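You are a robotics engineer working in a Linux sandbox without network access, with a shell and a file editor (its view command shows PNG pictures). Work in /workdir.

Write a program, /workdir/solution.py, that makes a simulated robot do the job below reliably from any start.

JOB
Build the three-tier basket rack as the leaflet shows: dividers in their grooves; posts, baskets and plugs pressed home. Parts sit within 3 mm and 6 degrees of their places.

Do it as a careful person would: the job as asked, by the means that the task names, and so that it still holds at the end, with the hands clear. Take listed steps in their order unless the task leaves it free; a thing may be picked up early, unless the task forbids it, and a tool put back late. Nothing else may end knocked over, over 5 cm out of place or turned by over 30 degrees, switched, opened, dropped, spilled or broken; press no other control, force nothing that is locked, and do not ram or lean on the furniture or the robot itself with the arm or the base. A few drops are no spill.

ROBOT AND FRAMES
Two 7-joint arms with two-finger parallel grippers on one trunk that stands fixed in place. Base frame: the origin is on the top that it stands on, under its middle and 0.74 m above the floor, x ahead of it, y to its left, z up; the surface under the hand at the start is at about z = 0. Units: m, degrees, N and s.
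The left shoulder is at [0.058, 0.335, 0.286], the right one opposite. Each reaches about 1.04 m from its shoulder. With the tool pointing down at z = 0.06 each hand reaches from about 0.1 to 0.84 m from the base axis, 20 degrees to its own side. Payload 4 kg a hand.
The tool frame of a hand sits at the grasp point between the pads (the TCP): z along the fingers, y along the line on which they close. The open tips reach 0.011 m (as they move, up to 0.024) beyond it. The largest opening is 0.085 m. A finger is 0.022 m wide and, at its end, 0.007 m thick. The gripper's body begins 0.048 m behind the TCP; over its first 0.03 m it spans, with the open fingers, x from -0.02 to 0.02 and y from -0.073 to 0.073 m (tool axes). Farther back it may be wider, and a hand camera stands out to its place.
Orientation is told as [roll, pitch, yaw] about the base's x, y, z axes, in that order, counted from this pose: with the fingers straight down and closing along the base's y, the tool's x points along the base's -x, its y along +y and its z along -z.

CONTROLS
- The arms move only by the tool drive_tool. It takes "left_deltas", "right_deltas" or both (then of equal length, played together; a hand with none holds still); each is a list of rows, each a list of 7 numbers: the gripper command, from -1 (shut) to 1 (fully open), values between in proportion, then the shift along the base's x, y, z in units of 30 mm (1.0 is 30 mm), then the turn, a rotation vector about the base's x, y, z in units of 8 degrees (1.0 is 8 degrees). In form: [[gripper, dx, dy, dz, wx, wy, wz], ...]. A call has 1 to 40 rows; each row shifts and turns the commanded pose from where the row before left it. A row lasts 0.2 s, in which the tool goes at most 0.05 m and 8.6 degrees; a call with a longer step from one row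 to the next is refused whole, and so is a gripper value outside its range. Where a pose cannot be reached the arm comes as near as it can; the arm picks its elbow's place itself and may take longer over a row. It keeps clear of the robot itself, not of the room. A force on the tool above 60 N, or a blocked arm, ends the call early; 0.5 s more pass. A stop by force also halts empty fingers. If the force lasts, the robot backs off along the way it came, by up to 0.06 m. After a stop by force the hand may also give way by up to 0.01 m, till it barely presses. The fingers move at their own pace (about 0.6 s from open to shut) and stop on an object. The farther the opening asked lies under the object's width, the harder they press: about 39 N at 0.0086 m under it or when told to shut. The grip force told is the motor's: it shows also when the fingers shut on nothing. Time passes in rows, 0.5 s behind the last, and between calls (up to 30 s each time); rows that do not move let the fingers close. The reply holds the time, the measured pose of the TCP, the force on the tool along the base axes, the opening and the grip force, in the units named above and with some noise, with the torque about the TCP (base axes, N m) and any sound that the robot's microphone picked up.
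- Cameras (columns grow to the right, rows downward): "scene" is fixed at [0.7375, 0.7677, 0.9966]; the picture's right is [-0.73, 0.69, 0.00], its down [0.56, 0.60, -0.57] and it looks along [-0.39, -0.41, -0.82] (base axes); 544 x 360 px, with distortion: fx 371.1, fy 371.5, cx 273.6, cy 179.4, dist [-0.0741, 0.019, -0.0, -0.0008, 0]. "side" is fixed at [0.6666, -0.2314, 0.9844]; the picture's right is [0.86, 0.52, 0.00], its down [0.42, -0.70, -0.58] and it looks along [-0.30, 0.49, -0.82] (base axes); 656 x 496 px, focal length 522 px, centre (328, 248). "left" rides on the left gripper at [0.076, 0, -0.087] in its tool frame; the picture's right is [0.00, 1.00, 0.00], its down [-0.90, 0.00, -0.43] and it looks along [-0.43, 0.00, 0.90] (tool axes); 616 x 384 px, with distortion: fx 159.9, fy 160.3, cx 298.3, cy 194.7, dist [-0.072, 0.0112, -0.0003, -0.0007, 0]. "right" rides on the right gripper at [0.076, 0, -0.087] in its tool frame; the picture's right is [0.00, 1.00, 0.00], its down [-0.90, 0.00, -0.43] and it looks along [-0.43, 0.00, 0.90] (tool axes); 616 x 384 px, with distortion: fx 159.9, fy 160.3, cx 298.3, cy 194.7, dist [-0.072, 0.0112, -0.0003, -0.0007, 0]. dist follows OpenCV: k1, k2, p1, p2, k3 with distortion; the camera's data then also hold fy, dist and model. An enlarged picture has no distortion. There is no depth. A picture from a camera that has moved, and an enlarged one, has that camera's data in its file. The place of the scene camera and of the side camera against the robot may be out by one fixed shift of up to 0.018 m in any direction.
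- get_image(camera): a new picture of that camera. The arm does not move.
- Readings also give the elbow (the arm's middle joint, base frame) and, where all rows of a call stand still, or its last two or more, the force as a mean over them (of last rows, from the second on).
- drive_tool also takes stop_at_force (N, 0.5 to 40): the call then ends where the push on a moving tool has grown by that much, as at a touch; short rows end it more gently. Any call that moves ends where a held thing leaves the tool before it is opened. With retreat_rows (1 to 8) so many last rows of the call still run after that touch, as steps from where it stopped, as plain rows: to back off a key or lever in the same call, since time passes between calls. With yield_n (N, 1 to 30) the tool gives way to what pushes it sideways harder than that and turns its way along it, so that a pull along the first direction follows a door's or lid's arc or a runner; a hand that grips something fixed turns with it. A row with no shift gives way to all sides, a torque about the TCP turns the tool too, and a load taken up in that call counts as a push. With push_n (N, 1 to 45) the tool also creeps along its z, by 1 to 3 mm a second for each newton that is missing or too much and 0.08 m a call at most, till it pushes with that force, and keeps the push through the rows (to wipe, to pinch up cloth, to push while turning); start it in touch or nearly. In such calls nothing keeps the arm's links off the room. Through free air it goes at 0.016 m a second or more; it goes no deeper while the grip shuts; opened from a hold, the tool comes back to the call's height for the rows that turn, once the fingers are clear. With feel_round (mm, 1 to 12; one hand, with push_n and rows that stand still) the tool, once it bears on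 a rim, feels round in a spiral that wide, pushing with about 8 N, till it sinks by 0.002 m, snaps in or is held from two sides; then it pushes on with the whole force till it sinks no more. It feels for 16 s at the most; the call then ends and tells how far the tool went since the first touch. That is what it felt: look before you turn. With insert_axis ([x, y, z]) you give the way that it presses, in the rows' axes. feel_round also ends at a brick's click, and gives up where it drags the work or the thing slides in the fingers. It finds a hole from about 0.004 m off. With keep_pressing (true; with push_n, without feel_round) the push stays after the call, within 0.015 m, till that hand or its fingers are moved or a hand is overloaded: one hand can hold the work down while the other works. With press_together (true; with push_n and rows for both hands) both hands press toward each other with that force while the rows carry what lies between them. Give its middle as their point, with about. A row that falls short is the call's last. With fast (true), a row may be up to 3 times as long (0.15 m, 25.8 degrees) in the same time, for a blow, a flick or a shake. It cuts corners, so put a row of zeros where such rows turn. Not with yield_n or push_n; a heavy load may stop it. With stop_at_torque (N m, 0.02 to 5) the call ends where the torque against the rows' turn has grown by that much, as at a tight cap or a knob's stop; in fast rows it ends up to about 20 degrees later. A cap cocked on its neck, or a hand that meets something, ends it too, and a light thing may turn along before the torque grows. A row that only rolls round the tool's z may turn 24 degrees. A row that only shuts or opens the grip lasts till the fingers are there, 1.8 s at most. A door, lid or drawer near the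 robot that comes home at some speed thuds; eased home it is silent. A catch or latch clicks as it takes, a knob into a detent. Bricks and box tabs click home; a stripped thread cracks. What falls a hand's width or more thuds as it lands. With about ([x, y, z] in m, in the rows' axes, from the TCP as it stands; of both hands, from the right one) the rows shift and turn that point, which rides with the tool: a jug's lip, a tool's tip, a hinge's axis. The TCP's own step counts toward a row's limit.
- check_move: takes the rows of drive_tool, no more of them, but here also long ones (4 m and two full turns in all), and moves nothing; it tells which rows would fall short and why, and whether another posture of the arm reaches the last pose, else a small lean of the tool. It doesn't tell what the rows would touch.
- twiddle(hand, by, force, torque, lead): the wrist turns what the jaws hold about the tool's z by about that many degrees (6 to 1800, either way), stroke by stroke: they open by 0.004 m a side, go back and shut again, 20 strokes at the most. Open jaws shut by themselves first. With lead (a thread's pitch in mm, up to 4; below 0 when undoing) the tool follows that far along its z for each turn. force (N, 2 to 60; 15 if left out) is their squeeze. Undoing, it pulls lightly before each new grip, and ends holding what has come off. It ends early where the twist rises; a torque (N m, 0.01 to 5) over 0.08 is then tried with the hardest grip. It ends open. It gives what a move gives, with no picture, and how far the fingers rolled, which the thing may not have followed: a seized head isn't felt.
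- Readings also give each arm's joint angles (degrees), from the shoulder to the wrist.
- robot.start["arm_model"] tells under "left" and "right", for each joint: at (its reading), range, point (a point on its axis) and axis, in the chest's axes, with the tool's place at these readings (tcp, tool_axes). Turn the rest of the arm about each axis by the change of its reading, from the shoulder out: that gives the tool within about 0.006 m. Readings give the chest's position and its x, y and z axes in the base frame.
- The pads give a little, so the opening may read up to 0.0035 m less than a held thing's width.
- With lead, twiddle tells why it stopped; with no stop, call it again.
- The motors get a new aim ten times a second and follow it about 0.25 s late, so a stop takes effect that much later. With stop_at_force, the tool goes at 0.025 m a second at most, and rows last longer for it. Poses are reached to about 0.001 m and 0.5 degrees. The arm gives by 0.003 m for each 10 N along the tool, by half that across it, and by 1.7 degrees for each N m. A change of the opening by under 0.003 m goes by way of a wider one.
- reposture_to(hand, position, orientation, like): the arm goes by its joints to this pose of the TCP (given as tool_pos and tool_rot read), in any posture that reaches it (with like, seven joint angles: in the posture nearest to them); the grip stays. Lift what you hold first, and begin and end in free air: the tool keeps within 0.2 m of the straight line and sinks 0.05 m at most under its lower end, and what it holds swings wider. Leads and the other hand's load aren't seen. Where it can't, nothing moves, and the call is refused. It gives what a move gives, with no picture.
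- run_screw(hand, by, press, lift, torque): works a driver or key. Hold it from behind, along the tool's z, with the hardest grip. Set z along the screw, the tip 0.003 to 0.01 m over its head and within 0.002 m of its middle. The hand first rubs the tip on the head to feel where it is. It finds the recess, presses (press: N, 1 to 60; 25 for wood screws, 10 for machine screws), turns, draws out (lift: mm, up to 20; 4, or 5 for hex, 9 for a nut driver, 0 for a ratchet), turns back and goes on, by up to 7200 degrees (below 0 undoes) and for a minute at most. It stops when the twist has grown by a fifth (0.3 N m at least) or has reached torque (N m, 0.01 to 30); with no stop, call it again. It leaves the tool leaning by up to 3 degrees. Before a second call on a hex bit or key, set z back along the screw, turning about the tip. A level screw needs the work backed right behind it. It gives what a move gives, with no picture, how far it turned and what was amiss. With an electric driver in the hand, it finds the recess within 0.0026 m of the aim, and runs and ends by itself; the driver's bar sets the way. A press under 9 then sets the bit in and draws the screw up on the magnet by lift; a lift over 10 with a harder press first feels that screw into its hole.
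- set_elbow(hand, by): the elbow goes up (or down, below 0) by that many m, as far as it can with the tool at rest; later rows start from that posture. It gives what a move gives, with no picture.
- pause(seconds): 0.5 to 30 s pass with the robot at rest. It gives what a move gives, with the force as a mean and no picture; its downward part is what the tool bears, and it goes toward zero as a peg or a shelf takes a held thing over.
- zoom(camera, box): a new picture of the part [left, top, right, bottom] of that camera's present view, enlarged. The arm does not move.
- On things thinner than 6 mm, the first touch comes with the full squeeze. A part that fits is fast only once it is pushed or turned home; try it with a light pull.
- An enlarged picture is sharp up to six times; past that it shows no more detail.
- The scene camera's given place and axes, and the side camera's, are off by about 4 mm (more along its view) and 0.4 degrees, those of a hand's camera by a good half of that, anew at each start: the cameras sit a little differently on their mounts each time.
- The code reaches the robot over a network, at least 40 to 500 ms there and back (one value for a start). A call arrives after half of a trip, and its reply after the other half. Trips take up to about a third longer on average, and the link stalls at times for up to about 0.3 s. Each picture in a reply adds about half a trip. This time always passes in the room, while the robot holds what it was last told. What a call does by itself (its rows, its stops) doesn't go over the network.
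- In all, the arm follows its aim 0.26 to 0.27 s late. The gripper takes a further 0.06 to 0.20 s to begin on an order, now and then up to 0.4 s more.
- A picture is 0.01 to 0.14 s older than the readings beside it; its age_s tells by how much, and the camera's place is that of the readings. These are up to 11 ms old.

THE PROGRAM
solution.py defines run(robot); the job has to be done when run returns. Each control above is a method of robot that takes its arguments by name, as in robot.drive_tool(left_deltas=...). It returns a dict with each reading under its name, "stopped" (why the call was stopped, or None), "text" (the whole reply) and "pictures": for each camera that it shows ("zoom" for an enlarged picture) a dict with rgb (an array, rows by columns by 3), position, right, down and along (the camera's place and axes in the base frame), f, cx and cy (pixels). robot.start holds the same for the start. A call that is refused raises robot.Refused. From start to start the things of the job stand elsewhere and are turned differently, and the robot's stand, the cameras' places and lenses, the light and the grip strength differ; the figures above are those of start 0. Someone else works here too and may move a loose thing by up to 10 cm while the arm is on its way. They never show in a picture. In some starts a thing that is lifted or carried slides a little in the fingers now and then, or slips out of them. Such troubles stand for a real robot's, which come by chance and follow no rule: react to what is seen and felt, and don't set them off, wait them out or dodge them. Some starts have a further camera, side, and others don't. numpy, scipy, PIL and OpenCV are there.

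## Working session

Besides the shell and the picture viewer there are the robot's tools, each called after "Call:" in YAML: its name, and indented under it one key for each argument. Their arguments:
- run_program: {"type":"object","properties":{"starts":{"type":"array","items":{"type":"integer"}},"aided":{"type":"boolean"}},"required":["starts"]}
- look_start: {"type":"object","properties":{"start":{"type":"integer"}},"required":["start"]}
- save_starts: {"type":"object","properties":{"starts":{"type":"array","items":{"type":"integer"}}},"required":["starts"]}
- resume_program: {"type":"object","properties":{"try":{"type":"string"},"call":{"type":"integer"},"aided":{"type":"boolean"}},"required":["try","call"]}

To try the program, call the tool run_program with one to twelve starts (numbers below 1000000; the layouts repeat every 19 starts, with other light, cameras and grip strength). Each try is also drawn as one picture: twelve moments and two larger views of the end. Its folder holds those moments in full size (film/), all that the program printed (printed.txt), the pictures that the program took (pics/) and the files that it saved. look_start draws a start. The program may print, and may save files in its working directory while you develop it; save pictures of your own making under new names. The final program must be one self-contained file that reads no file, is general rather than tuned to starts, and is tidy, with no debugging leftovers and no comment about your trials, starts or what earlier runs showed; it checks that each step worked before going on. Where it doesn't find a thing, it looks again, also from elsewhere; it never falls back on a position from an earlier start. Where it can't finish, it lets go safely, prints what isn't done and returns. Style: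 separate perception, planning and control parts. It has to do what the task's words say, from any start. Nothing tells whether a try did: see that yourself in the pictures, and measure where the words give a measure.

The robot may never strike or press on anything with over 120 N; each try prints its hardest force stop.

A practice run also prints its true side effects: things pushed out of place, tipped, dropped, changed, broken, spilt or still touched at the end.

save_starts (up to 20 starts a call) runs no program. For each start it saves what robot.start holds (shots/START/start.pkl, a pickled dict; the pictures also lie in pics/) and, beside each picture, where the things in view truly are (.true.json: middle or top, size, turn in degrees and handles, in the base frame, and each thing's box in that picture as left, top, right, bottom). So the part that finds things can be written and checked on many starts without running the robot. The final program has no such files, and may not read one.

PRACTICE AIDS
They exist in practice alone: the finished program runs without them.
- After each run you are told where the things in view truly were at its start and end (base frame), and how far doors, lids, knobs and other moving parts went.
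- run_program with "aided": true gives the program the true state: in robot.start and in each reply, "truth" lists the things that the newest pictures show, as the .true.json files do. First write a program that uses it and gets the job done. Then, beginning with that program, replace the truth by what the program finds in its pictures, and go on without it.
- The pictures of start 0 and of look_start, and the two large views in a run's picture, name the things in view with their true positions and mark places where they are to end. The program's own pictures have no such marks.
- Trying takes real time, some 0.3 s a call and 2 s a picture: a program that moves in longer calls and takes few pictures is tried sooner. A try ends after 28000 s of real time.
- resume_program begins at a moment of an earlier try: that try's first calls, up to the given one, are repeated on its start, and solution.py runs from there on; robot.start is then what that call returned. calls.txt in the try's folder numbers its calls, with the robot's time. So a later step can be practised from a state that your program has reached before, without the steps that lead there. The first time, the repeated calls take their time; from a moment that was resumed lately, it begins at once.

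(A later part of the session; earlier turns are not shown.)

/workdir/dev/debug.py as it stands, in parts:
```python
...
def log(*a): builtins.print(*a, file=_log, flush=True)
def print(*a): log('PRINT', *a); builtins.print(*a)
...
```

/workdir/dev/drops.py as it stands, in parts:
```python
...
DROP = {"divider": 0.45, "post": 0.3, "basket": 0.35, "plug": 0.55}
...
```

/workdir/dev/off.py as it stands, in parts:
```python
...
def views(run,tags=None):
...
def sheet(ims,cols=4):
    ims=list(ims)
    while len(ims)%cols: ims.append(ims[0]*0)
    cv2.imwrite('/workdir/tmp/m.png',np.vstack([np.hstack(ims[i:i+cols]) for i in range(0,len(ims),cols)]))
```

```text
truly, at the end (base frame, m): grey divider middle [0.386, 0.549, 0.037], turned 90.0 degrees; grey divider middle [0.388, 0.557, 0.036], turned 90.0 degrees; grey divider middle [0.216, 0.26, 0.052], turned 90.0 degrees; grey divider middle [0.385, 0.684, 0.037], turned 90.0 degrees; pink basket middle [0.218, 0.3, 0.153], turned 90.0 degrees; yellow basket middle [0.218, 0.3, 0.258], turned 90.0 degrees; short post middle [0.152, 0.41, 0.113], turned -122.0 degrees; short post middle [0.152, 0.41, 0.218], turned 105.0 degrees; short post middle [0.284, 0.41, 0.218], turned 114.0 degrees; short post middle [0.151, 0.19, 0.218], turned 104.0 degrees; short post middle [0.283, 0.189, 0.113], turned 149.0 degrees; short post middle [0.284, 0.409, 0.113], turned 180.0 degrees; short post middle [0.151, 0.19, 0.113], turned 167.0 degrees; short post middle [0.283, 0.19, 0.218], turned 74.0 degrees; domed plug middle [0.283, 0.189, 0.283], turned 39.0 degrees; domed plug middle [0.284, 0.409, 0.283], turned -60.0 degrees
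divider on the blue basket: the divider slipped from the fingers
divider on the blue basket: the divider slipped from the fingers
divider on the blue basket: the divider is not where it was seen
divider on the blue basket: the fingers shut at 9 mm
divider on the blue basket: the divider is not where it was seen
divider on the blue basket: the fingers shut at 9 mm
divider on the blue basket: the divider is not where it was seen
GIVEN UP divider on the blue basket a step keeps failing
post on the blue basket: the post slipped from the fingers
post on the blue basket: the post slipped from the fingers
divider on the pink basket: the divider is not where it was seen
divider on the pink basket: the fingers shut at 9 mm
divider on the pink basket: the divider is not where it was seen
divider on the pink basket: the fingers shut at 8 mm
divider on the pink basket: the divider is not where it was seen
GIVEN UP divider on the pink basket a step keeps failing
post on the pink basket: the post slipped from the fingers
divider on the yellow basket: the fingers shut at 9 mm
divider on the yellow basket: the fingers shut at 9 mm
divider on the yellow basket: the divider is not where it was seen
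divider on the yellow basket: the fingers shut at 9 mm
divider on the yellow basket: the divider is not where it was seen
GIVEN UP divider on the yellow basket a step keeps failing
plug on the yellow basket: the plug slipped from the fingers
plug on the yellow basket: the plug did not go in
plug on the yellow basket: the plug did not go in
plug on the yellow basket: the plug did not go in
plug on the yellow basket: the plug did not go in
plug on the yellow basket: the plug did not go in
GIVEN UP plug on the yellow basket a step keeps failing
The rack is built.

start 5: the program ran to its end; ended at 3459 s after 874 calls; force stops 0; side effects: desk post on the floor; picture: runs/016_start5/film.png
truly, at the start (base frame, m): grey divider middle [0.385, 0.55, 0.037], turned 90.0 degrees; grey divider middle [0.385, 0.595, 0.037], turned 90.0 degrees; grey divider middle [0.385, 0.64, 0.037], turned 90.0 degrees; grey divider middle [0.385, 0.685, 0.037], turned 90.0 degrees; pink basket middle [0.218, -0.005, 0.036], turned 90.0 degrees; yellow basket middle [0.218, 0.605, 0.036], turned 90.0 degrees; short post middle [0.415, -0.105, 0.067], turned 90.0 degrees; short post middle [0.415, -0.059, 0.067], turned 90.0 degrees; short post middle [0.415, -0.013, 0.067], turned 90.0 degrees; short post middle [0.415, 0.033, 0.067], turned 90.0 degrees; short post middle [0.35, -0.105, 0.067], turned 90.0 degrees; short post middle [0.35, -0.059, 0.067], turned 90.0 degrees; short post middle [0.35, -0.013, 0.067], turned 90.0 degrees; short post middle [0.35, 0.033, 0.067], turned 90.0 degrees; domed plug middle [0.489, -0.167, 0.012], turned -53.0 degrees; domed plug middle [0.406, 0.322, 0.024], turned 110.0 degrees
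truly, at the end (base frame, m): grey divider middle [0.219, 0.301, 0.157], turned 90.0 degrees; grey divider middle [0.219, 0.26, 0.052], turned 90.0 degrees; grey divider middle [0.219, 0.34, 0.052], turned 90.0 degrees; grey divider middle [0.216, 0.3, 0.262], turned 90.0 degrees; pink basket middle [0.218, 0.3, 0.153], turned 90.0 degrees; yellow basket middle [0.218, 0.3, 0.258], turned 90.0 degrees; short post middle [0.284, 0.411, 0.218], turned 107.0 degrees; short post middle [0.785, 0.025, -0.732], turned 88.0 degrees; short post middle [0.152, 0.19, 0.218], turned 30.0 degrees; short post middle [0.284, 0.191, 0.218], turned -24.0 degrees; short post middle [0.152, 0.41, 0.113], turned 90.0 degrees; short post middle [0.152, 0.19, 0.113], turned 135.0 degrees; short post middle [0.284, 0.19, 0.113], turned 135.0 degrees; short post middle [0.284, 0.41, 0.113], turned 135.0 degrees; domed plug middle [0.152, 0.19, 0.283], turned -52.0 degrees; domed plug middle [0.284, 0.411, 0.283], turned 94.0 degrees
divider on the blue basket: the divider slipped from the fingers
divider on the pink basket: the divider slipped from the fingers
divider on the pink basket: the left hand cannot reach its place
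post on the pink basket: the post slipped from the fingers
post on the pink basket: the post slipped from the fingers
post on the pink basket: the post slipped from the fingers
post on the pink basket: the post cannot be taken where it is thought to be
post on the pink basket: the left arm was stopped: stopped (left hand): the arm was blocked; the commanded pose is now the measured one
post on the pink basket: the left arm was stopped: stopped (left hand): the arm was blocked (forearm on something outside); the commanded pose is now the measured one
post on the pink basket: the post cannot be taken where it is thought to be
post on the pink basket: the left arm was stopped: stopped (left hand): the arm was blocked; the commanded pose is now the measured one
GIVEN UP post on the pink basket a step keeps failing
plug on the yellow basket: the plug slipped from the fingers
plug on the yellow basket: the plug slipped from the fingers
The rack is built.

start 6: the program ran to its end; ended at 2684 s after 674 calls; force stops 0; side effects: none; picture: runs/016_start6/film.png
truly, at the start (base frame, m): grey divider middle [0.385, 0.55, 0.037], turned 90.0 degrees; grey divider middle [0.385, 0.595, 0.037], turned 90.0 degrees; grey divider middle [0.385, 0.64, 0.037], turned 90.0 degrees; grey divider middle [0.385, 0.685, 0.037], turned 90.0 degrees; pink basket middle [0.208, -0.026, 0.036], turned 76.0 degrees; yellow basket middle [0.218, 0.605, 0.036], turned 90.0 degrees; short post middle [0.415, -0.105, 0.067], turned 90.0 degrees; short post middle [0.415, -0.059, 0.067], turned 90.0 degrees; short post middle [0.415, -0.013, 0.067], turned 90.0 degrees; short post middle [0.415, 0.033, 0.067], turned 90.0 degrees; short post middle [0.35, -0.105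, 0.067], turned 90.0 degrees; short post middle [0.35, -0.059, 0.067], turned 90.0 degrees; short post middle [0.35, -0.013, 0.067], turned 90.0 degrees; short post middle [0.35, 0.033, 0.067], turned 90.0 degrees; domed plug middle [0.455, -0.071, 0.024], turned 46.0 degrees; domed plug middle [0.483, 0.229, 0.012], turned -153.0 degrees
truly, at the end (base frame, m): grey divider middle [0.219, 0.338, 0.052], turned 90.0 degrees; grey divider middle [0.22, 0.258, 0.052], turned 90.0 degrees; grey divider middle [0.218, 0.298, 0.262], turned 90.0 degrees; grey divider middle [0.218, 0.299, 0.157], turned -90.0 degrees; pink basket middle [0.219, 0.299, 0.153], turned 90.0 degrees; yellow basket middle [0.219, 0.299, 0.258], turned -90.0 degrees; short post middle [0.213, 0.342, 0.14], turned -103.0 degrees; short post middle [0.285, 0.409, 0.218], turned 90.0 degrees; short post middle [0.153, 0.189, 0.218], turned 119.0 degrees; short post middle [0.285, 0.189, 0.218], turned 135.0 degrees; short post middle [0.153, 0.409, 0.113], turned 105.0 degrees; short post middle [0.285, 0.409, 0.113], turned -168.0 degrees; short post middle [0.285, 0.189, 0.113], turned 135.0 degrees; short post middle [0.153, 0.189, 0.113], turned 29.0 degrees; domed plug middle [0.153, 0.409, 0.283], turned 61.0 degrees; domed plug middle [0.153, 0.189, 0.283], turned -169.0 degrees
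divider on the blue basket: the divider slipped from the fingers
divider on the pink basket: the divider slipped from the fingers
post on the pink basket: the post slipped from the fingers
post on the pink basket: the fingers shut at 2 mm
post on the pink basket: the post is not where it was seen
post on the pink basket: the post cannot be taken where it is thought to be
post on the pink basket: the left arm was stopped: stopped (left hand): the arm was blocked; the commanded pose is now the measured one
GIVEN UP post on the pink basket a step keeps failing
yellow basket on the pink basket: the yellow basket slipped from the fingers
The rack is built.

start 7: the program ran to its end; ended at 4946 s after 1236 calls; force stops 0; side effects: none; picture: runs/016_start7/film.png
truly, at the start (base frame, m): grey divider middle [0.385, 0.55, 0.037], turned 90.0 degrees; grey divider middle [0.385, 0.595, 0.037], turned 90.0 degrees; grey divider middle [0.385, 0.64, 0.037], turned 90.0 degrees; grey divider middle [0.385, 0.685, 0.037], turned 90.0 degrees; pink basket middle [0.218, -0.005, 0.036], turned 90.0 degrees; yellow basket middle [0.218, 0.605, 0.036], turned 90.0 degrees; short post middle [0.415, -0.105, 0.067], turned 90.0 degrees; short post middle [0.415, -0.059, 0.067], turned 90.0 degrees; short post middle [0.415, -0.013, 0.067], turned 90.0 degrees; short post middle [0.415, 0.033, 0.067], turned 90.0 degrees; short post middle [0.35, -0.105, 0.067], turned 90.0 degrees; short post middle [0.35, -0.059, 0.067], turned 90.0 degrees; short post middle [0.35, -0.013, 0.067], turned 90.0 degrees; short post middle [0.35, 0.033, 0.067], turned 90.0 degrees; domed plug middle [0.171, 0.147, 0.024], turned 69.0 degrees; domed plug middle [0.488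, -0.151, 0.012], turned -72.0 degrees
truly, at the end (base frame, m): grey divider middle [0.22, 0.299, 0.157], turned 90.0 degrees; grey divider middle [0.22, 0.259, 0.052], turned 90.0 degrees; grey divider middle [0.218, 0.34, 0.052], turned -90.0 degrees; grey divider middle [0.22, 0.3, 0.262], turned 90.0 degrees; pink basket middle [0.219, 0.299, 0.153], turned 90.0 degrees; yellow basket middle [0.219, 0.299, 0.258], turned 90.0 degrees; short post middle [0.153, 0.409, 0.218], turned 150.0 degrees; short post middle [0.285, 0.409, 0.218], turned 105.0 degrees; short post middle [0.285, 0.189, 0.218], turned 135.0 degrees; short post middle [0.153, 0.189, 0.218], turned 134.0 degrees; short post middle [0.153, 0.409, 0.113], turned 90.0 degrees; short post middle [0.153, 0.189, 0.113], turned 135.0 degrees; short post middle [0.285, 0.189, 0.113], turned 135.0 degrees; short post middle [0.285, 0.409, 0.113], turned 135.0 degrees; domed plug middle [0.203, 0.053, 0.024], turned 75.0 degrees; domed plug middle [0.274, 0.146, 0.024], turned 151.0 degrees
divider on the blue basket: the divider slipped from the fingers
post on the blue basket: the post slipped from the fingers
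post on the pink basket: the post did not go in
plug on the yellow basket: the plug slipped from the fingers
plug on the yellow basket: the fingers shut at 0 mm
plug on the yellow basket: the plug is not where it was seen
plug on the yellow basket: the fingers shut at 0 mm
plug on the yellow basket: the plug is not where it was seen
GIVEN UP plug on the yellow basket a step keeps failing
plug on the yellow basket: the plug slipped from the fingers
plug on the yellow basket: the plug cannot be taken where it is thought to be
plug on the yellow basket: the plug cannot be taken where it is thought to be
plug on the yellow basket: the plug cannot be taken where it is thought to be
plug on the yellow basket: the plug cannot be taken where it is thought to be
GIVEN UP plug on the yellow basket a step keeps failing
plug on the yellow basket: the left arm was stopped: stopped (left hand): the arm was blocked (forearm on something outside); the commanded pose is now the measured one
plug on the yellow basket: the left arm was stopped: stopped (left hand): the arm was blocked (forearm on something outside); the commanded pose is now the measured one
plug on the yellow basket: the left arm was stopped: stopped (left hand): the arm was blocked (forearm on something outside); the commanded pose is now the measured one
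GIVEN UP plug on the yellow basket a further plug is not to be seen
The rack is built.

start 8: the program ran to its end; ended at 1671 s after 588 calls; force stops 0; side effects: none; picture: runs/016_start8/film.png
truly, at the start (base frame, m): grey divider middle [0.385, 0.55, 0.037], turned 90.0 degrees; grey divider middle [0.385, 0.595, 0.037], turned 90.0 degrees; grey divider middle [0.385, 0.64, 0.037], turned 90.0 degrees; grey divider middle [0.385, 0.685, 0.037], turned 90.0 degrees; pink basket middle [0.194, -0.067, 0.036], turned 1.0 degrees; yellow basket middle [0.218, 0.605, 0.036], turned 90.0 degrees; short post middle [0.415, -0.105, 0.067], turned 90.0 degrees; short post middle [0.415, -0.059, 0.067], turned 90.0 degrees; short post middle [0.415, -0.013, 0.067], turned 90.0 degrees; short post middle [0.415, 0.033, 0.067], turned 90.0 degrees; short post middle [0.35, -0.105, 0.067], turned 90.0 degrees; short post middle [0.35, -0.059, 0.067], turned 90.0 degrees; short post middle [0.35, -0.013, 0.067], turned 90.0 degrees; short post middle [0.35, 0.033, 0.067], turned 90.0 degrees; domed plug middle [0.443, 0.281, 0.024], turned 179.0 degrees; domed plug middle [0.426, 0.125, 0.024], turned -149.0 degrees
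truly, at the end (base frame, m): grey divider middle [0.217, 0.26, 0.052], turned 90.0 degrees; grey divider middle [0.365, 0.33, 0.013], turned 72.0 degrees; grey divider middle [0.399, 0.581, 0.025], turned 90.0 degrees; grey divider middle [0.219, 0.34, 0.052], turned 90.0 degrees; pink basket middle [0.219, 0.301, 0.153], turned -90.0 degrees; yellow basket middle [0.219, 0.301, 0.258], turned 89.0 degrees; short post middle [0.154, 0.411, 0.218], turned 149.0 degrees; short post middle [0.286, 0.41, 0.218], turned 104.0 degrees; short post middle [0.152, 0.191, 0.218], turned 125.0 degrees; short post middle [0.284, 0.19, 0.218], turned 114.0 degrees; short post middle [0.285, 0.41, 0.113], turned 104.0 degrees; short post middle [0.284, 0.19, 0.113], turned 150.0 degrees; short post middle [0.153, 0.411, 0.113], turned -122.0 degrees; short post middle [0.152, 0.191, 0.113], turned 120.0 degrees; domed plug middle [0.286, 0.41, 0.283], turned -137.0 degrees; domed plug middle [0.152, 0.191, 0.283], turned -135.0 degrees
divider on the blue basket: the divider slipped from the fingers
divider on the blue basket: the divider slipped from the fingers
divider on the blue basket: the divider slipped from the fingers
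divider on the blue basket: the divider slipped from the fingers
post on the blue basket: the post did not go in
pink basket on the blue basket: the pink basket slipped from the fingers
divider on the pink basket: the divider cannot be taken where it is thought to be
divider on the pink basket: the hands cannot meet to pass the divider
divider on the pink basket: the hands cannot meet to pass the divider
divider on the pink basket: the divider slipped from the fingers
divider on the pink basket: the left arm was stopped: stopped (left hand): the held thing left the tool; the commanded pose is now the measured one
GIVEN UP divider on the pink basket a step keeps failing
post on the pink basket: the post is not where it was seen
post on the pink basket: the post slipped from the fingers
yellow basket on the pink basket: the left hand cannot reach its place
divider on the yellow basket: the hands cannot meet to pass the divider
divider on the yellow basket: the hands cannot meet to pass the divider
divider on the yellow basket: there is no place to put the divider down
divider on the yellow basket: there is no place to put the divider down
divider on the yellow basket: there is no place to put the divider down
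GIVEN UP divider on the yellow basket a step keeps failing
plug on the yellow basket: the plug is not where it was seen
The rack is built.

start 9: the program ran to its end; ended at 1619 s after 541 calls; force stops 0; side effects: none; picture: runs/016_start9/film.png
truly, at the start (base frame, m): grey divider middle [0.385, 0.55, 0.037], turned 90.0 degrees; grey divider middle [0.385, 0.595, 0.037], turned 90.0 degrees; grey divider middle [0.385, 0.64, 0.037], turned 90.0 degrees; grey divider middle [0.385, 0.685, 0.037], turned 90.0 degrees; pink basket middle [0.229, -0.046, 0.036], turned 95.0 degrees; yellow basket middle [0.218, 0.605, 0.036], turned 90.0 degrees; short post middle [0.415, -0.105, 0.067], turned 90.0 degrees; short post middle [0.415, -0.059, 0.067], turned 90.0 degrees; short post middle [0.415, -0.013, 0.067], turned 90.0 degrees; short post middle [0.415, 0.033, 0.067], turned 90.0 degrees; short post middle [0.35, -0.105, 0.067], turned 90.0 degrees; short post middle [0.35, -0.059, 0.067], turned 90.0 degrees; short post middle [0.35, -0.013, 0.067], turned 90.0 degrees; short post middle [0.35, 0.033, 0.067], turned 90.0 degrees; domed plug middle [0.49, 0.437, 0.012], turned -103.0 degrees; domed plug middle [0.368, 0.35, 0.024], turned -33.0 degrees
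truly, at the end (base frame, m): grey divider middle [0.218, 0.3, 0.157], turned 90.0 degrees; grey divider middle [0.22, 0.26, 0.052], turned 90.0 degrees; grey divider middle [0.218, 0.34, 0.052], turned 90.0 degrees; grey divider middle [0.217, 0.3, 0.262], turned 90.0 degrees; pink basket middle [0.218, 0.3, 0.153], turned -90.0 degrees; yellow basket middle [0.218, 0.3, 0.258], turned 90.0 degrees; short post middle [0.152, 0.41, 0.218], turned 149.0 degrees; short post middle [0.284, 0.41, 0.218], turned 125.0 degrees; short post middle [0.152, 0.19, 0.218], turned 119.0 degrees; short post middle [0.284, 0.19, 0.218], turned 134.0 degrees; short post middle [0.152, 0.19, 0.113], turned 90.0 degrees; short post middle [0.284, 0.19, 0.113], turned 150.0 degrees; short post middle [0.285, 0.41, 0.113], turned 149.0 degrees; short post middle [0.153, 0.41, 0.113], turned 77.0 degrees; domed plug middle [0.152, 0.41, 0.283], turned -58.0 degrees; domed plug middle [0.284, 0.19, 0.283], turned -108.0 degrees
post on the blue basket: the post slipped from the fingers
divider on the pink basket: the divider slipped from the fingers
post on the pink basket: the post slipped from the fingers
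divider on the yellow basket: the divider slipped from the fingers
plug on the yellow basket: the plug slipped from the fingers
plug on the yellow basket: the plug slipped from the fingers
plug on the yellow basket: the plug cannot be taken where it is thought to be
plug on the yellow basket: the plug cannot be taken where it is thought to be
plug on the yellow basket: the plug cannot be taken where it is thought to be
plug on the yellow basket: the plug cannot be taken where it is thought to be
plug on the yellow basket: the plug cannot be taken where it is thought to be
GIVEN UP plug on the yellow basket a step keeps failing
The rack is built.

start 10: the program ran to its end; ended at 2787 s after 766 calls; force stops 1, the hardest at 60 N; side effects: none; picture: runs/016_start10/film.png
truly, at the start (base frame, m): grey divider middle [0.385, 0.55, 0.037], turned 90.0 degrees; grey divider middle [0.385, 0.595, 0.037], turned 90.0 degrees; grey divider middle [0.385, 0.64, 0.037], turned 90.0 degrees; grey divider middle [0.385, 0.685, 0.037], turned 90.0 degrees; pink basket middle [0.192, 0.0, 0.036], turned 117.0 degrees; yellow basket middle [0.218, 0.605, 0.036], turned 90.0 degrees; short post middle [0.415, -0.105, 0.067], turned 90.0 degrees; short post middle [0.415, -0.059, 0.067], turned 90.0 degrees; short post middle [0.415, -0.013, 0.067], turned 90.0 degrees; short post middle [0.415, 0.033, 0.067], turned 90.0 degrees; short post middle [0.35, -0.105, 0.067], turned 90.0 degrees; short post middle [0.35, -0.059, 0.067], turned 90.0 degrees; short post middle [0.35, -0.013, 0.067], turned 90.0 degrees; short post middle [0.35, 0.033, 0.067], turned 90.0 degrees; domed plug middle [0.438, 0.108, 0.024], turned -152.0 degrees; domed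 plug middle [0.452, 0.317, 0.024], turned -158.0 degrees
truly, at the end (base frame, m): grey divider middle [0.22, 0.3, 0.157], turned 90.0 degrees; grey divider middle [0.388, 0.581, 0.025], turned 90.0 degrees; grey divider middle [0.22, 0.34, 0.052], turned 90.0 degrees; grey divider middle [0.219, 0.26, 0.052], turned 90.0 degrees; pink basket middle [0.218, 0.3, 0.153], turned -90.0 degrees; yellow basket middle [0.218, 0.3, 0.258], turned 90.0 degrees; short post middle [0.152, 0.409, 0.218], turned 151.0 degrees; short post middle [0.284, 0.41, 0.218], turned 105.0 degrees; short post middle [0.153, 0.189, 0.218], turned 135.0 degrees; short post middle [0.285, 0.19, 0.218], turned 134.0 degrees; short post middle [0.152, 0.41, 0.113], turned 105.0 degrees; short post middle [0.284, 0.41, 0.113], turned 105.0 degrees; short post middle [0.283, -0.007, 0.02], turned 34.0 degrees; short post middle [0.153, 0.19, 0.113], turned 142.0 degrees; domed plug middle [0.143, 0.357, 0.022], turned -171.0 degrees; domed plug middle [0.284, 0.41, 0.283], turned -97.0 degrees
divider on the blue basket: the divider slipped from the fingers
post on the blue basket: the post slipped from the fingers
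post on the blue basket: the fingers met something
post on the blue basket: the post is not where it was seen
post on the blue basket: the fingers met something
post on the blue basket: the post is not where it was seen
GIVEN UP post on the blue basket a step keeps failing
post on the blue basket: the post slipped from the fingers
yellow basket on the pink basket: the yellow basket slipped from the fingers
divider on the yellow basket: the divider cannot be taken where it is thought to be
divider on the yellow basket: the divider cannot be taken where it is thought to be
divider on the yellow basket: the divider cannot be taken where it is thought to be
divider on the yellow basket: the divider cannot be taken where it is thought to be
divider on the yellow basket: the divider cannot be taken where it is thought to be
GIVEN UP divider on the yellow basket a step keeps failing
plug on the yellow basket: the plug slipped from the fingers
plug on the yellow basket: the left arm was stopped: stopped (left hand): the arm was blocked (forearm on something outside); the commanded pose is now the measured one
plug on the yellow basket: the left arm was stopped: stopped (left hand): the force on the tool passed its limit at 60 N (the readings are from after the stop); the commanded pose is now the measured one
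plug on the yellow basket: the left arm was stopped: stopped (left hand): the arm was blocked; the commanded pose is now the measured one
plug on the yellow basket: the left arm was stopped: stopped (left hand): the arm was blocked (forearm on something outside); the commanded pose is now the measured one
GIVEN UP plug on the yellow basket a step keeps failing
Stopped: the left arm was stopped: stopped (left hand): the arm was blocked; the commanded pose is now the measured one.
The rack is built.

start 12: the program ran to its end; ended at 1465 s after 505 calls; force stops 0; side effects: none; picture: runs/016_start12/film.png
truly, at the start (base frame, m): grey divider middle [0.435, 0.55, 0.037], turned 90.0 degrees; grey divider middle [0.435, 0.595, 0.037], turned 90.0 degrees; grey divider middle [0.435, 0.64, 0.037], turned 90.0 degrees; grey divider middle [0.435, 0.685, 0.037], turned 90.0 degrees; pink basket middle [0.205, 0.009, 0.036], turned -78.0 degrees; yellow basket middle [0.268, 0.605, 0.036], turned 90.0 degrees; short post middle [0.465, -0.105, 0.067], turned 90.0 degrees; short post middle [0.465, -0.059, 0.067], turned 90.0 degrees; short post middle [0.465, -0.013, 0.067], turned 90.0 degrees; short post middle [0.465, 0.033, 0.067], turned 90.0 degrees; short post middle [0.4, -0.105, 0.067], turned 90.0 degrees; short post middle [0.4, -0.059, 0.067], turned 90.0 degrees; short post middle [0.4, -0.013, 0.067], turned 90.0 degrees; short post middle [0.4, 0.033, 0.067], turned 90.0 degrees; domed plug middle [0.418, 0.127, 0.024], turned 135.0 degrees; domed plug middle [0.422, -0.141, 0.024], turned 4.0 degrees
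truly, at the end (base frame, m): grey divider middle [0.266, 0.34, 0.052], turned 90.0 degrees; grey divider middle [0.267, 0.26, 0.052], turned 90.0 degrees; grey divider middle [0.447, 0.506, 0.013], turned 90.0 degrees; grey divider middle [0.435, 0.685, 0.037], turned 90.0 degrees; pink basket middle [0.267, 0.3, 0.153], turned -90.0 degrees; yellow basket middle [0.209, 0.008, 0.036], turned 101.0 degrees; short post middle [0.201, 0.41, 0.218], turned 91.0 degrees; short post middle [0.33, 0.409, 0.218], turned -169.0 degrees; short post middle [0.201, 0.19, 0.218], turned 120.0 degrees; short post middle [0.333, 0.19, 0.218], turned 134.0 degrees; short post middle [0.201, 0.19, 0.113], turned 88.0 degrees; short post middle [0.201, 0.41, 0.113], turned 139.0 degrees; short post middle [0.333, 0.19, 0.113], turned 134.0 degrees; short post middle [0.333, 0.41, 0.113], turned 118.0 degrees; domed plug middle [0.418, 0.127, 0.024], turned 135.0 degrees; domed plug middle [0.422, -0.141, 0.024], turned 4.0 degrees
divider on the blue basket: the divider slipped from the fingers
divider on the blue basket: the divider slipped from the fingers
post on the blue basket: the post slipped from the fingers
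post on the blue basket: the post slipped from the fingers
post on the blue basket: the post slipped from the fingers
pink basket on the blue basket: the pink basket did not go in
pink basket on the blue basket: the left hand cannot reach its place
pink basket on the blue basket: the pink basket did not go in
pink basket on the blue basket: the left hand cannot reach its place
divider on the pink basket: the fingers met something
divider on the pink basket: the divider is not where it was seen
divider on the pink basket: the fingers met something
divider on the pink basket: the divider is not where it was seen
divider on the pink basket: the fingers met something
GIVEN UP divider on the pink basket a step keeps failing
post on the pink basket: the post slipped from the fingers
yellow basket on the pink basket: the yellow basket slipped from the fingers
yellow basket on the pink basket: the yellow basket did not go in
yellow basket on the pink basket: the left hand cannot reach its place
yellow basket on the pink basket: the yellow basket did not go in
yellow basket on the pink basket: the left hand cannot reach its place
GIVEN UP yellow basket on the pink basket a step keeps failing
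Stopped: a step keeps failing.
Not done: the yellow basket on the pink basket.
Not done: the divider on the yellow basket.
Not done: the plug on the yellow basket.
Not done: the plug on the yellow basket.
Not done: the plug on the yellow basket.
Not done: the plug on the yellow basket.

start 13: the program ran to its end; ended at 6689 s after 1580 calls; force stops 0; side effects: desk cap on the floor; picture: runs/016_start13/film.png
truly, at the start (base frame, m): grey divider middle [0.385, 0.55, 0.037], turned 90.0 degrees; grey divider middle [0.385, 0.595, 0.037], turned 90.0 degrees; grey divider middle [0.385, 0.64, 0.037], turned 90.0 degrees; grey divider middle [0.385, 0.685, 0.037], turned 90.0 degrees; pink basket middle [0.182, -0.023, 0.036], turned 79.0 degrees; yellow basket middle [0.218, 0.605, 0.036], turned 90.0 degrees; short post middle [0.415, -0.105, 0.067], turned 90.0 degrees; short post middle [0.415, -0.059, 0.067], turned 90.0 degrees; short post middle [0.415, -0.013, 0.067], turned 90.0 degrees; short post middle [0.415, 0.033, 0.067], turned 90.0 degrees; short post middle [0.35, -0.105, 0.067], turned 90.0 degrees; short post middle [0.35, -0.059, 0.067], turned 90.0 degrees; short post middle [0.35, -0.013, 0.067], turned 90.0 degrees; short post middle [0.35, 0.033, 0.067], turned 90.0 degrees; domed plug middle [0.456, -0.017, 0.024], turned 65.0 degrees; domed plug middle [0.443, 0.258, 0.024], turned -92.0 degrees
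truly, at the end (base frame, m): grey divider middle [0.214, 0.3, 0.153], turned -172.0 degrees; grey divider middle [0.219, 0.258, 0.052], turned 90.0 degrees; grey divider middle [0.22, 0.338, 0.052], turned 90.0 degrees; grey divider middle [0.389, 0.661, 0.027], turned 80.0 degrees; pink basket middle [0.218, 0.299, 0.153], turned 90.0 degrees; yellow basket middle [0.218, 0.299, 0.258], turned 90.0 degrees; short post middle [0.285, 0.409, 0.218], turned 105.0 degrees; short post middle [0.152, 0.189, 0.218], turned 119.0 degrees; short post middle [0.375, 0.086, 0.02], turned 56.0 degrees; short post middle [0.284, 0.189, 0.218], turned 145.0 degrees; short post middle [0.153, 0.409, 0.113], turned 105.0 degrees; short post middle [0.152, 0.189, 0.113], turned 108.0 degrees; short post middle [0.284, 0.189, 0.113], turned 77.0 degrees; short post middle [0.285, 0.409, 0.113], turned 158.0 degrees; domed plug middle [0.358, 0.357, 0.022], turned 35.0 degrees; domed plug middle [0.284, 0.188, 0.283], turned -152.0 degrees
divider on the blue basket: the divider slipped from the fingers
post on the blue basket: the post slipped from the fingers
post on the blue basket: the post slipped from the fingers
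divider on the pink basket: the divider slipped from the fingers
divider on the pink basket: the fingers shut at 0 mm
divider on the pink basket: the divider is not where it was seen
divider on the pink basket: the hands cannot meet to pass the divider
divider on the pink basket: the hands cannot meet to pass the divider
GIVEN UP divider on the pink basket a step keeps failing
post on the pink basket: the post slipped from the fingers
post on the pink basket: the post slipped from the fingers
post on the pink basket: the fingers shut at 0 mm
post on the pink basket: the post is not where it was seen
post on the pink basket: the fingers shut at 0 mm
post on the pink basket: the post is not where it was seen
GIVEN UP post on the pink basket a step keeps failing
divider on the yellow basket: the divider slipped from the fingers
divider on the yellow basket: the hands cannot meet to pass the divider
divider on the yellow basket: the hands cannot meet to pass the divider
divider on the yellow basket: the divider is not where it was seen
divider on the yellow basket: the hands cannot meet to pass the divider
GIVEN UP divider on the yellow basket a step keeps failing
plug on the yellow basket: the plug slipped from the fingers
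plug on the yellow basket: the plug slipped from the fingers
plug on the yellow basket: the plug slipped from the fingers
plug on the yellow basket: the plug cannot be taken where it is thought to be
plug on the yellow basket: the plug cannot be taken where it is thought to be
GIVEN UP plug on the yellow basket a step keeps failing
plug on the yellow basket: the left arm was stopped: stopped (left hand): the arm was blocked; the commanded pose is now the measured one
plug on the yellow basket: the left arm was stopped: stopped (left hand): the arm was blocked (forearm on something outside); the commanded pose is now the measured one
plug on the yellow basket: the left arm was stopped: stopped (left hand): the arm was blocked (forearm on something outside); the commanded pose is now the measured one
GIVEN UP plug on the yellow basket a further plug is not to be seen
GIVEN UP plug on the yellow basket a further plug is not to be seen
The rack is built.
```

```bash
cd /workdir
cat > dev/ev <<'E'
#!/bin/bash
# compact event list of a run:  dev/ev runs/016_start4 [from] [to]
awk -v a=${2:-0} -v b=${3:-99999} '/^#[0-9]+/{n=substr($1,2)+0} n>=a && n<=b {print n": "$0}' $1/log.txt | grep -E "@DROP|PRINT|@find|@plan_offer|passing=True" | sed -E 's/ on the (blue|pink|yellow) basket//; s/ +/ /g; s/PRINT //' | cut -c1-130
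E
chmod +x dev/ev; for d in runs/016_*; do echo $d injected $(grep -c @DROP $d/log.txt) slips $(grep -c "PRINT.*slipped" $d/log.txt); done; grep -h -B2 "STOP:.*\(blocked\|limit\)" runs/016_start{17,5,6,7,10,13}/log.txt | grep "STOP" | cut -c1-150
```

```text
runs/016_start10 injected 5 slips 5
runs/016_start12 injected 7 slips 7
runs/016_start13 injected 9 slips 10
runs/016_start16 injected 4 slips 4
runs/016_start17 injected 6 slips 6
runs/016_start18 injected 3 slips 4
runs/016_start4 injected 6 slips 6
runs/016_start5 injected 7 slips 7
runs/016_start6 injected 3 slips 4
runs/016_start7 injected 4 slips 4
runs/016_start8 injected 6 slips 7
runs/016_start9 injected 6 slips 6
#519 t=2285.6 l repos err=[ 19.7   0.9 -14.5] dq=8.1 -> [-0.0366, 0.5851, 0.368] [2.4, -44.7, -10.5] F[-0.4, -0.9, 0.0] T[0.01, -0.02, 0.03] w=0.0003 
#604 t=2545.0 l repos err=[ 54.7  -3.  -17.2] dq=11.0 -> [-0.0454, 0.8639, 0.3373] [6.4, -42.0, -0.4] F[-0.3, 0.0, 0.5] T[0.0, -0.01, -0.02] w=0.0 STO
#643 t=2728.2 l repos err=[ 51.2   7.3 -17.6] dq=10.5 -> [-0.0382, 0.6636, 0.3653] [3.7, -44.3, -16.1] F[0.2, 0.0, -0.5] T[0.05, -0.06, 0.01] w=0.0 ST
#694 t=2968.6 l repos err=[ 52.6  -3.4 -11.5] dq=8.5 -> [-0.0422, 0.8827, 0.339] [5.6, -43.7, 5.1] F[-0.7, -1.1, -1.0] T[0.0, -0.03, 0.02] w=0.0 STOP:
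#531 t=2271.3 l repos err=[62.1 38.2 25.3] dq=25.6 -> [-0.0648, 0.5066, 0.3315] [3.3, -42.2, -31.1] F[-1.0, -0.1, 0.4] T[-0.03, 0.01, -0.02] w=0.0305 
#695 t=2494.0 l repos err=[ 85.2 -20.   43.4] dq=12.0 -> [-0.0234, 0.5517, 0.3498] [0.3, -48.1, -20.2] F[-0.2, 0.1, 0.1] T[0.02, -0.01, 0.01] w=0.04 S
#860 t=3271.0 l repos err=[ 71.6 -19.9  43.1] dq=10.8 -> [-0.0369, 0.5516, 0.3499] [0.4, -47.8, -20.9] F[-0.9, -0.5, 0.7] T[0.02, -0.02, -0.02] w=0.04
#1017 t=3976.3 l repos err=[ 84.9 -20.2  43.4] dq=11.9 -> [-0.0239, 0.5514, 0.3501] [0.5, -47.9, -21.2] F[0.4, 1.0, 0.4] T[0.03, 0.0, -0.01] w=0.04 ST
#510 t=1639.6 l repos err=[42.4  1.1 -1.6] dq=13.2 -> [-0.0498, 0.5945, 0.3542] [3.4, -42.2, -19.7] F[0.2, 0.2, 0.4] T[-0.01, 0.05, -0.01] w=0.0 STOP:
#569 t=1908.2 l repos err=[22.9  7.  -7.2] dq=6.3 -> [-0.0325, 0.73, 0.38] [2.1, -45.2, -9.3] F[0.8, -0.6, -0.2] T[-0.01, 0.06, -0.04] w=0.0 STOP:stop
#629 t=2185.8 l repos err=[30.6  6.7  0. ] dq=5.9 -> [-0.0249, 0.73, 0.3874] [1.9, -47.2, -7.8] F[4.5, -2.2, -1.7] T[0.02, 0.13, 0.05] w=0.0 STOP:stop
#763 t=2782.7 l repos err=[ 85.3 -20.2  48.4] dq=14.0 -> [-0.0306, 0.5061, 0.3563] [-1.0, -47.1, 0.3] F[0.4, 0.0, 0.9] T[0.01, -0.04, 0.03] w=0.0 STOP
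#765 t=2785.4 l repos err=[ -95.5 -138.6   20.3] dq=47.9 -> [-0.0309, 0.5085, 0.355] [-0.5, -46.9, -1.4] F[-0.8, -0.2, 0.1] T[0.0, -0.01, 0.07] w=0.0 
#1005 t=4233.0 l repos err=[29.7  6.6 -0.7] dq=5.5 -> [-0.0255, 0.7306, 0.3867] [1.7, -47.1, -7.4] F[-0.7, -0.1, 0.2] T[0.0, -0.02, 0.0] w=0.0 STOP:st
#1129 t=4749.9 l repos err=[100.6 -21.4  49.5] dq=15.7 -> [-0.0185, 0.5042, 0.3562] [-1.2, -47.3, 0.7] F[0.1, -0.7, -0.3] T[-0.04, 0.04, 0.0] w=0.0 ST
#1185 t=4987.3 l repos err=[30.   6.8  0. ] dq=5.6 -> [-0.0251, 0.7306, 0.3871] [1.2, -47.2, -6.6] F[-0.1, -0.2, -0.1] T[0.04, 0.0, -0.01] w=0.0 STOP:
```

```bash
cd /workdir && grep -v "repos err\|drive g=" runs/016_start18/log.txt | awk '/measure_posts/{f=1} f' | cut -c1-170 | head -42
```

```text
#441 zoom right measure_posts
      TRUE grey divider [0.219, 0.258, 0.052] yaw 90.0 tilt 0
      TRUE grey divider [0.218, 0.339, 0.052] yaw 90.0 tilt 0
      TRUE short post [0.151, 0.189, 0.113] yaw 154.0 tilt 0
  @sight_basket blue 97 [216.5 298.6  72.8] [-0.1  0.  89.8] d=[1.3 0.3 0. ] [0.  0.  0.1] (0.2s)
  @best post 0.60 [281.7 188.4 166. ] [-0.2  0.  89.8] d=[-0.1  0.3 -0. ] [-0.1 -0.   0. ] foot=[-0.2 -0.1 -0. ] (0.4s)
  @best post 0.00 [150.  188.9 165.7] [-0.1  0.  89.8] d=[ 0. -0.  0.] [0. 0. 0.] foot=[0. 0. 0.] (0.0s)
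  @best post 0.78 [282.8 407.8 165.8] [-0.  -0.2 89.8] d=[-0.7 -0.2 -0. ] [ 0.1 -0.2 -0. ] foot=[ 0.  -0.3 -0. ] (0.3s)
  @best post 0.71 [151.5 407.9 165.5] [ 0.2 -0.3 89.8] d=[-1.  -0.8 -0. ] [ 0.3 -0.3 -0. ] foot=[ 0.4 -0.4 -0. ] (0.4s)
  @measure_posts [ -0.5  -0.2 105. ] [ 0.   0.  -0.1] (1.8s)
  @choose_grasp ===== pink basket [0.201 0.02  0.06 ] right hold 0.00 passing=False cost 1.17 (0.6s)
#444 zoom right confirm
  @sight_basket pink 101 [200.   21.4  60.4] [ 0.1  0.  71.7] d=[1.  1.4 0.4] [0.1 0.  0. ] (0.1s)
  @rim_agrees True (0.0s)
  @confirm True [200.   21.4  60. ] [ 0.   0.  71.7] (0.2s)
#452 zoom right measure_load
      TRUE pink basket [0.218, 0.298, 0.217] yaw -90.0 tilt 1
  @sight_basket pink 79 [217.  298.1 241. ] [  0.7  -0.5 -89.9] d=[-0.1  0.5 -1.3] [ 0.6 -0.3  0.3] (0.1s)
  @bring seat [216.5 298.3 177.8] [  0.1  -0.  -90.3] (0.8s)
#455 zoom right measure_load
      TRUE pink basket [0.217, 0.297, 0.161] yaw -90.0 tilt 2
  @sight_basket pink 75 [216.1 298.1 185.5] [  1.3  -1.4 -90.5] d=[-0.3 -0.2 -0.3] [ 1.1 -1.4 -0.3] (0.2s)
  @entered basket False touch [-0.2 -0.5  8. ] then [-0.3 -0.2  7.8]
PRINT pink basket on the blue basket: the pink basket did not go in
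PRINT pink basket on the blue basket: the right hand cannot reach its place
#468 zoom right measure_posts
  @sight_basket blue 91 [216.4 298.5  72.8] [-0.1  0.  89.8] d=[-0.1  0.   0. ] [0. 0. 0.] (0.1s)
  @best post 0.61 [281.5 188.  166. ] [-0.2 -0.1 89.8] d=[-0.4  0.5  0. ] [-0.1 -0.1  0. ] foot=[-0.2 -0.2  0. ] (0.2s)
  @best post 0.54 [150.4 188.6 165.7] [-0.  -0.  89.8] d=[-0.2 -0.4  0. ] [ 0.1 -0.1 -0. ] foot=[ 0.2 -0.1  0. ] (0.1s)
  @best post 0.76 [282.8 406.1 165.8] [ 0.  -0.8 89.9] d=[-2.3 -0.2 -0. ] [ 0.1 -0.8 -0. ] foot=[-0.  -0.8 -0. ] (0.2s)
  @best post 0.72 [151.  407.8 165.5] [ 0.  -0.3 89.8] d=[-1.  -0.4 -0. ] [ 0.1 -0.3 -0. ] foot=[ 0.2 -0.3 -0. ] (0.2s)
  @measure_posts [ -1.   -0.1 105. ] [ 0.   0.  -0.2] (1.2s)
  @choose_grasp ===== pink basket [0.2    0.0214 0.06  ] right hold 0.00 passing=False cost 1.15 (0.5s)
#470 zoom right confirm
  @sight_basket pink 101 [199.   21.2  60.2] [  -0.2   -0.1 -108.1] d=[ 0.4 -0.9  0.2] [-0.2 -0.1  0.2] (0.1s)
  @rim_agrees True (0.0s)
  @confirm True [199.   21.2  60. ] [   0.     0.  -108.1] (0.1s)
PRINT pink basket on the blue basket: the pink basket slipped from the fingers
#477 zoom right _shots
      TRUE pink basket [0.204, 0.021, 0.036] yaw -108.0 tilt 0
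  @sight_basket pink 117 [203.1  21.   61.6] [ 0.  -0.1 71.7] d=[ 1.3 -1.   1.6] [ 0.  -0.1  0.3] (0.1s)
  @sight_basket pink 116 [203.1  21.   61.6] [ 0.1 -0.1 71.7] d=[21.  -4.5  1.6] [ 0.1 -0.1  2.6] (0.1s)
```

```bash
cd /workdir && for r in 16 12; do echo == $r; grep -v "repos err\|drive g=" runs/016_start$r/log.txt | awk '/zoom.*measure_posts/{f=1} f' | grep "@entered basket\|@measure_posts\|PRINT\|@DROP\|TRUE.*basket\|@bring" | cut -c1-150 | head -14; done
```

```text
== 16
  @measure_posts [  0.7   0.2 105. ] [0.  0.  0.1] (1.1s)
  @DROP pink basket at [0.256  0.0814 0.2497]
PRINT pink basket on the blue basket: the pink basket slipped from the fingers
      TRUE pink basket [0.276, 0.063, 0.051] yaw -91.0 tilt 8
  @measure_posts [  0.5   0.  105. ] [0.  0.  0.1] (1.6s)
      TRUE pink basket [0.22, 0.305, 0.215] yaw 90.0 tilt 1
  @bring seat [218.6 302.5 176.9] [ -0.   -0.  -90.3] (0.8s)
      TRUE pink basket [0.219, 0.301, 0.158] yaw 90.0 tilt 2
  @entered basket False touch [ 0.4 -0.4  5.4] then [0.  0.5 5.5]
      TRUE pink basket [0.221, 0.301, 0.163] yaw 90.0 tilt 0
  @entered basket False touch [ 2.4 -0.3 10.3] then [ 2.7 -0.4 10.2]
      TRUE pink basket [0.216, 0.302, 0.163] yaw 90.0 tilt 0
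  @entered basket False touch [-2.1 -0.3 10.7] then [-2.3 -0.1 10.4]
      TRUE pink basket [0.219, 0.303, 0.163] yaw 90.0 tilt 0
== 12
  @measure_posts [ -0.5   0.  105. ] [0.  0.  0.1] (1.5s)
      TRUE pink basket [0.271, 0.299, 0.217] yaw -90.0 tilt 1
  @bring seat [269.7 300.8 176.8] [  0.   -0.1 -90.4] (0.6s)
      TRUE pink basket [0.268, 0.298, 0.163] yaw -90.0 tilt 0
  @entered basket False touch [-0.3 -0.5 10.6] then [-0.5 -0.4 10. ]
PRINT pink basket on the blue basket: the pink basket did not go in
PRINT pink basket on the blue basket: the left hand cannot reach its place
      TRUE pink basket [0.206, 0.007, 0.036] yaw -79.0 tilt 0
  @measure_posts [  0.6   0.1 105. ] [0.  0.  0.2] (2.0s)
      TRUE pink basket [0.271, 0.301, 0.217] yaw -90.0 tilt 1
  @bring seat [269.9 301.8 176.8] [  0.   -0.1 -90.3] (0.9s)
      TRUE pink basket [0.269, 0.299, 0.162] yaw -90.0 tilt 0
  @entered basket False touch [ 0.3 -0.4  9.1] then [ 0.2 -0.8  9.5]
PRINT pink basket on the blue basket: the pink basket did not go in
```

```bash
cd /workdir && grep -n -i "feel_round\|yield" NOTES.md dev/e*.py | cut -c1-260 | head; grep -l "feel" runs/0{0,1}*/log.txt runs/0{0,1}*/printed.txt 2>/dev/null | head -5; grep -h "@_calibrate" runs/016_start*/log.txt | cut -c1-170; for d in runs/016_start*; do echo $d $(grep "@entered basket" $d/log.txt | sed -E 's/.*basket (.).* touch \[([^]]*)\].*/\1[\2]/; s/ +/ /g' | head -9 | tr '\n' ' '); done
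```

```text
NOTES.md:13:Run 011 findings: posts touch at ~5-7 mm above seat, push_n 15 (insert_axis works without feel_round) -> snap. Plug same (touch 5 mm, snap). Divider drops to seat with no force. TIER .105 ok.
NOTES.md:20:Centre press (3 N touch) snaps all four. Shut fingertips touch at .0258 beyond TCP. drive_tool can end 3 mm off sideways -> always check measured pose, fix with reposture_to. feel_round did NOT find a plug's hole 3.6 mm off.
dev/e2.py:104:        if s.depth(a, T) > 0.010: a.push(12, feel_round=5)
dev/e2.py:141:        if s.depth(a, T) > 0.008: a.push(12, feel_round=5)
runs/013_start0/log.txt
runs/013_start2/log.txt
runs/013_start9/log.txt
  @_calibrate [217.5 300.7  72.3] [ 0.  -0.  89.9] [array([-0.7 ,  1.78,  2.04,  0.06, -0.26,  0.06]), array([ 3.94,  2.81,  0.59,  0.22, -0.07,  0.09])] (4.8s)
  @_calibrate [269.  300.1  71.7] [-0.  -0.  89.6] [array([ 4.54,  1.7 , -0.9 ,  0.34, -0.32,  0.13]), array([0.01, 0.05, 2.35, 0.07, 0.07, 0.19])] (4.5s)
  @_calibrate [217.5 300.1  72.3] [ 0.   0.  89.6] [array([-0.35,  0.2 ,  4.35,  0.18, -0.06,  0.28]), array([ 2.82,  2.03,  1.23,  0.05, -0.32,  0.1 ])] (4.9s)
  @_calibrate [218.3 300.3  71.9] [ 0.   0.  89.6] [array([-1.02,  2.71,  4.88,  0.14, -0.12, -0.03]), array([ 1.94,  1.6 ,  2.67, -0.07, -0.01,  0.43])] (3.9s)
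  @_calibrate [217.9 299.2  72.2] [ 0.  -0.  89.9] [array([ 1.82,  2.75,  2.55, -0.  ,  0.29, -0.01]), array([ 4.2 , -1.72, -0.83,  0.32, -0.06,  0.12])] (3.9s)
  @_calibrate [217.4 299.5  72.6] [-0.   0.  89.8] [array([ 0.73, -0.75,  4.03,  0.37,  0.01,  0.14]), array([-0.84,  2.07,  3.66, -0.06, -0.16,  0.09])] (4.7s)
  @_calibrate [217.4 300.1  72.4] [ 0.   0.  89.7] [array([ 1.68,  1.82,  5.13,  0.01, -0.09,  0.06]), array([ 1.79,  0.48, -1.4 , -0.16, -0.17,  0.16])] (4.2s)
  @_calibrate [217.6 300.   72.4] [-0. -0. 90.] [array([-0.6 ,  3.74,  2.25, -0.02, -0.04, -0.14]), array([ 3.72, -1.06,  1.72,  0.13,  0.28,  0.25])] (4.4s)
  @_calibrate [218.3 299.3  72.5] [-0.  -0.  89.9] [array([ 1.15,  1.47, -1.72,  0.18, -0.07, -0.  ]), array([-1.51,  1.96,  2.16, -0.21,  0.12, -0.09])] (4.3s)
  @_calibrate [218.8 299.9  72. ] [-0. -0. 90.] [array([ 0.66,  0.79, -0.8 ,  0.03, -0.06, -0.21]), array([-1.84,  1.35,  1.99,  0.21,  0.1 ,  0.18])] (4.5s)
  @_calibrate [217.7 299.   72.6] [-0.  0. 90.] [array([ 1.28,  1.2 ,  0.39, -0.01,  0.06, -0.07]), array([-2.29, -0.8 ,  4.99,  0.05,  0.14, -0.19])] (4.0s)
  @_calibrate [217.5 299.8  72.7] [-0.  -0.  89.9] [array([-0.08, -0.42,  1.64,  0.26,  0.02,  0.2 ]), array([ 2.42,  0.02,  0.74, -0.16, -0.02, -0.09])] (4.6s)
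runs/016_start10 T[ 0.2 -0.7 0.4] T[ 0.4 0.1 -0.1]
runs/016_start12 F[-0.3 -0.5 10.6] F[ 0.3 -0.4 9.1] T[0.2 0.8 0.6] F[0.3 0.4 9. ] F[ 0. -0.2 10.2]
runs/016_start13 T[ 0.3 -0.2 -0.2] T[ 0.2 1.2 -0. ]
runs/016_start16 F[ 0.4 -0.4 5.4] F[ 2.4 -0.3 10.3] F[-2.1 -0.3 10.7] F[ 1. 1.7 10.2] F[-1.5 -2.1 10.1] F[-1.2 2.1 10.7] F[ 1.3 -2.1 5.9] F[0.4 0.3 5.3]
runs/016_start17 T[-0.7 0.5 0.2] T[-0.3 0.2 -0.1]
runs/016_start18 F[-0.2 -0.5 8. ] F[-0. 0.1 5.2]
runs/016_start4 T[-0.6 0.4 0.1] T[ 0.3 -0.2 1.2]
runs/016_start5 T[-0.8 1.1 0.5] T[ 0.5 -0.4 -0.2]
runs/016_start6 T[-0.5 0.5 0.1] T[0.5 1.2 0.5]
runs/016_start7 T[-0.3 -0.3 1.1] T[ 0.1 0.4 -0.2]
runs/016_start8 T[-0.5 0.2 -1. ] T[0.8 0.2 0. ]
runs/016_start9 T[-0.3 0.1 0. ] T[0.6 0.5 0.9]
```

```bash
cd /workdir && cat > tmp/t2.py <<'E'
exec(open('/workdir/dev/off.py').read())
V=[v for v in views('016_start12',('measure_load','measure_posts')) if v.tag=='measure_posts' or v.raw['load'][0]=='basket']
print([(v.name,v.tag[8:],v.cam) for v in V])
sheet([cv2.resize(v.rgb[:,:,::-1],(616,384)) for v in (V[0],V[1],V[2],V[-2])],2)
E
python tmp/t2.py
```

```text
[('c0223', 'posts', 'right'), ('c0236', 'load', 'left'), ('c0239', 'load', 'left'), ('c0250', 'posts', 'left'), ('c0261', 'load', 'left'), ('c0264', 'load', 'left'), ('c0275', 'posts', 'left'), ('c0285', 'load', 'left'), ('c0288', 'load', 'left'), ('c0427', 'posts', 'right'), ('c0447', 'posts', 'right'), ('c0459', 'load', 'left'), ('c0462', 'load', 'left'), ('c0477', 'posts', 'right'), ('c0491', 'load', 'left'), ('c0494', 'load', 'left')]
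```

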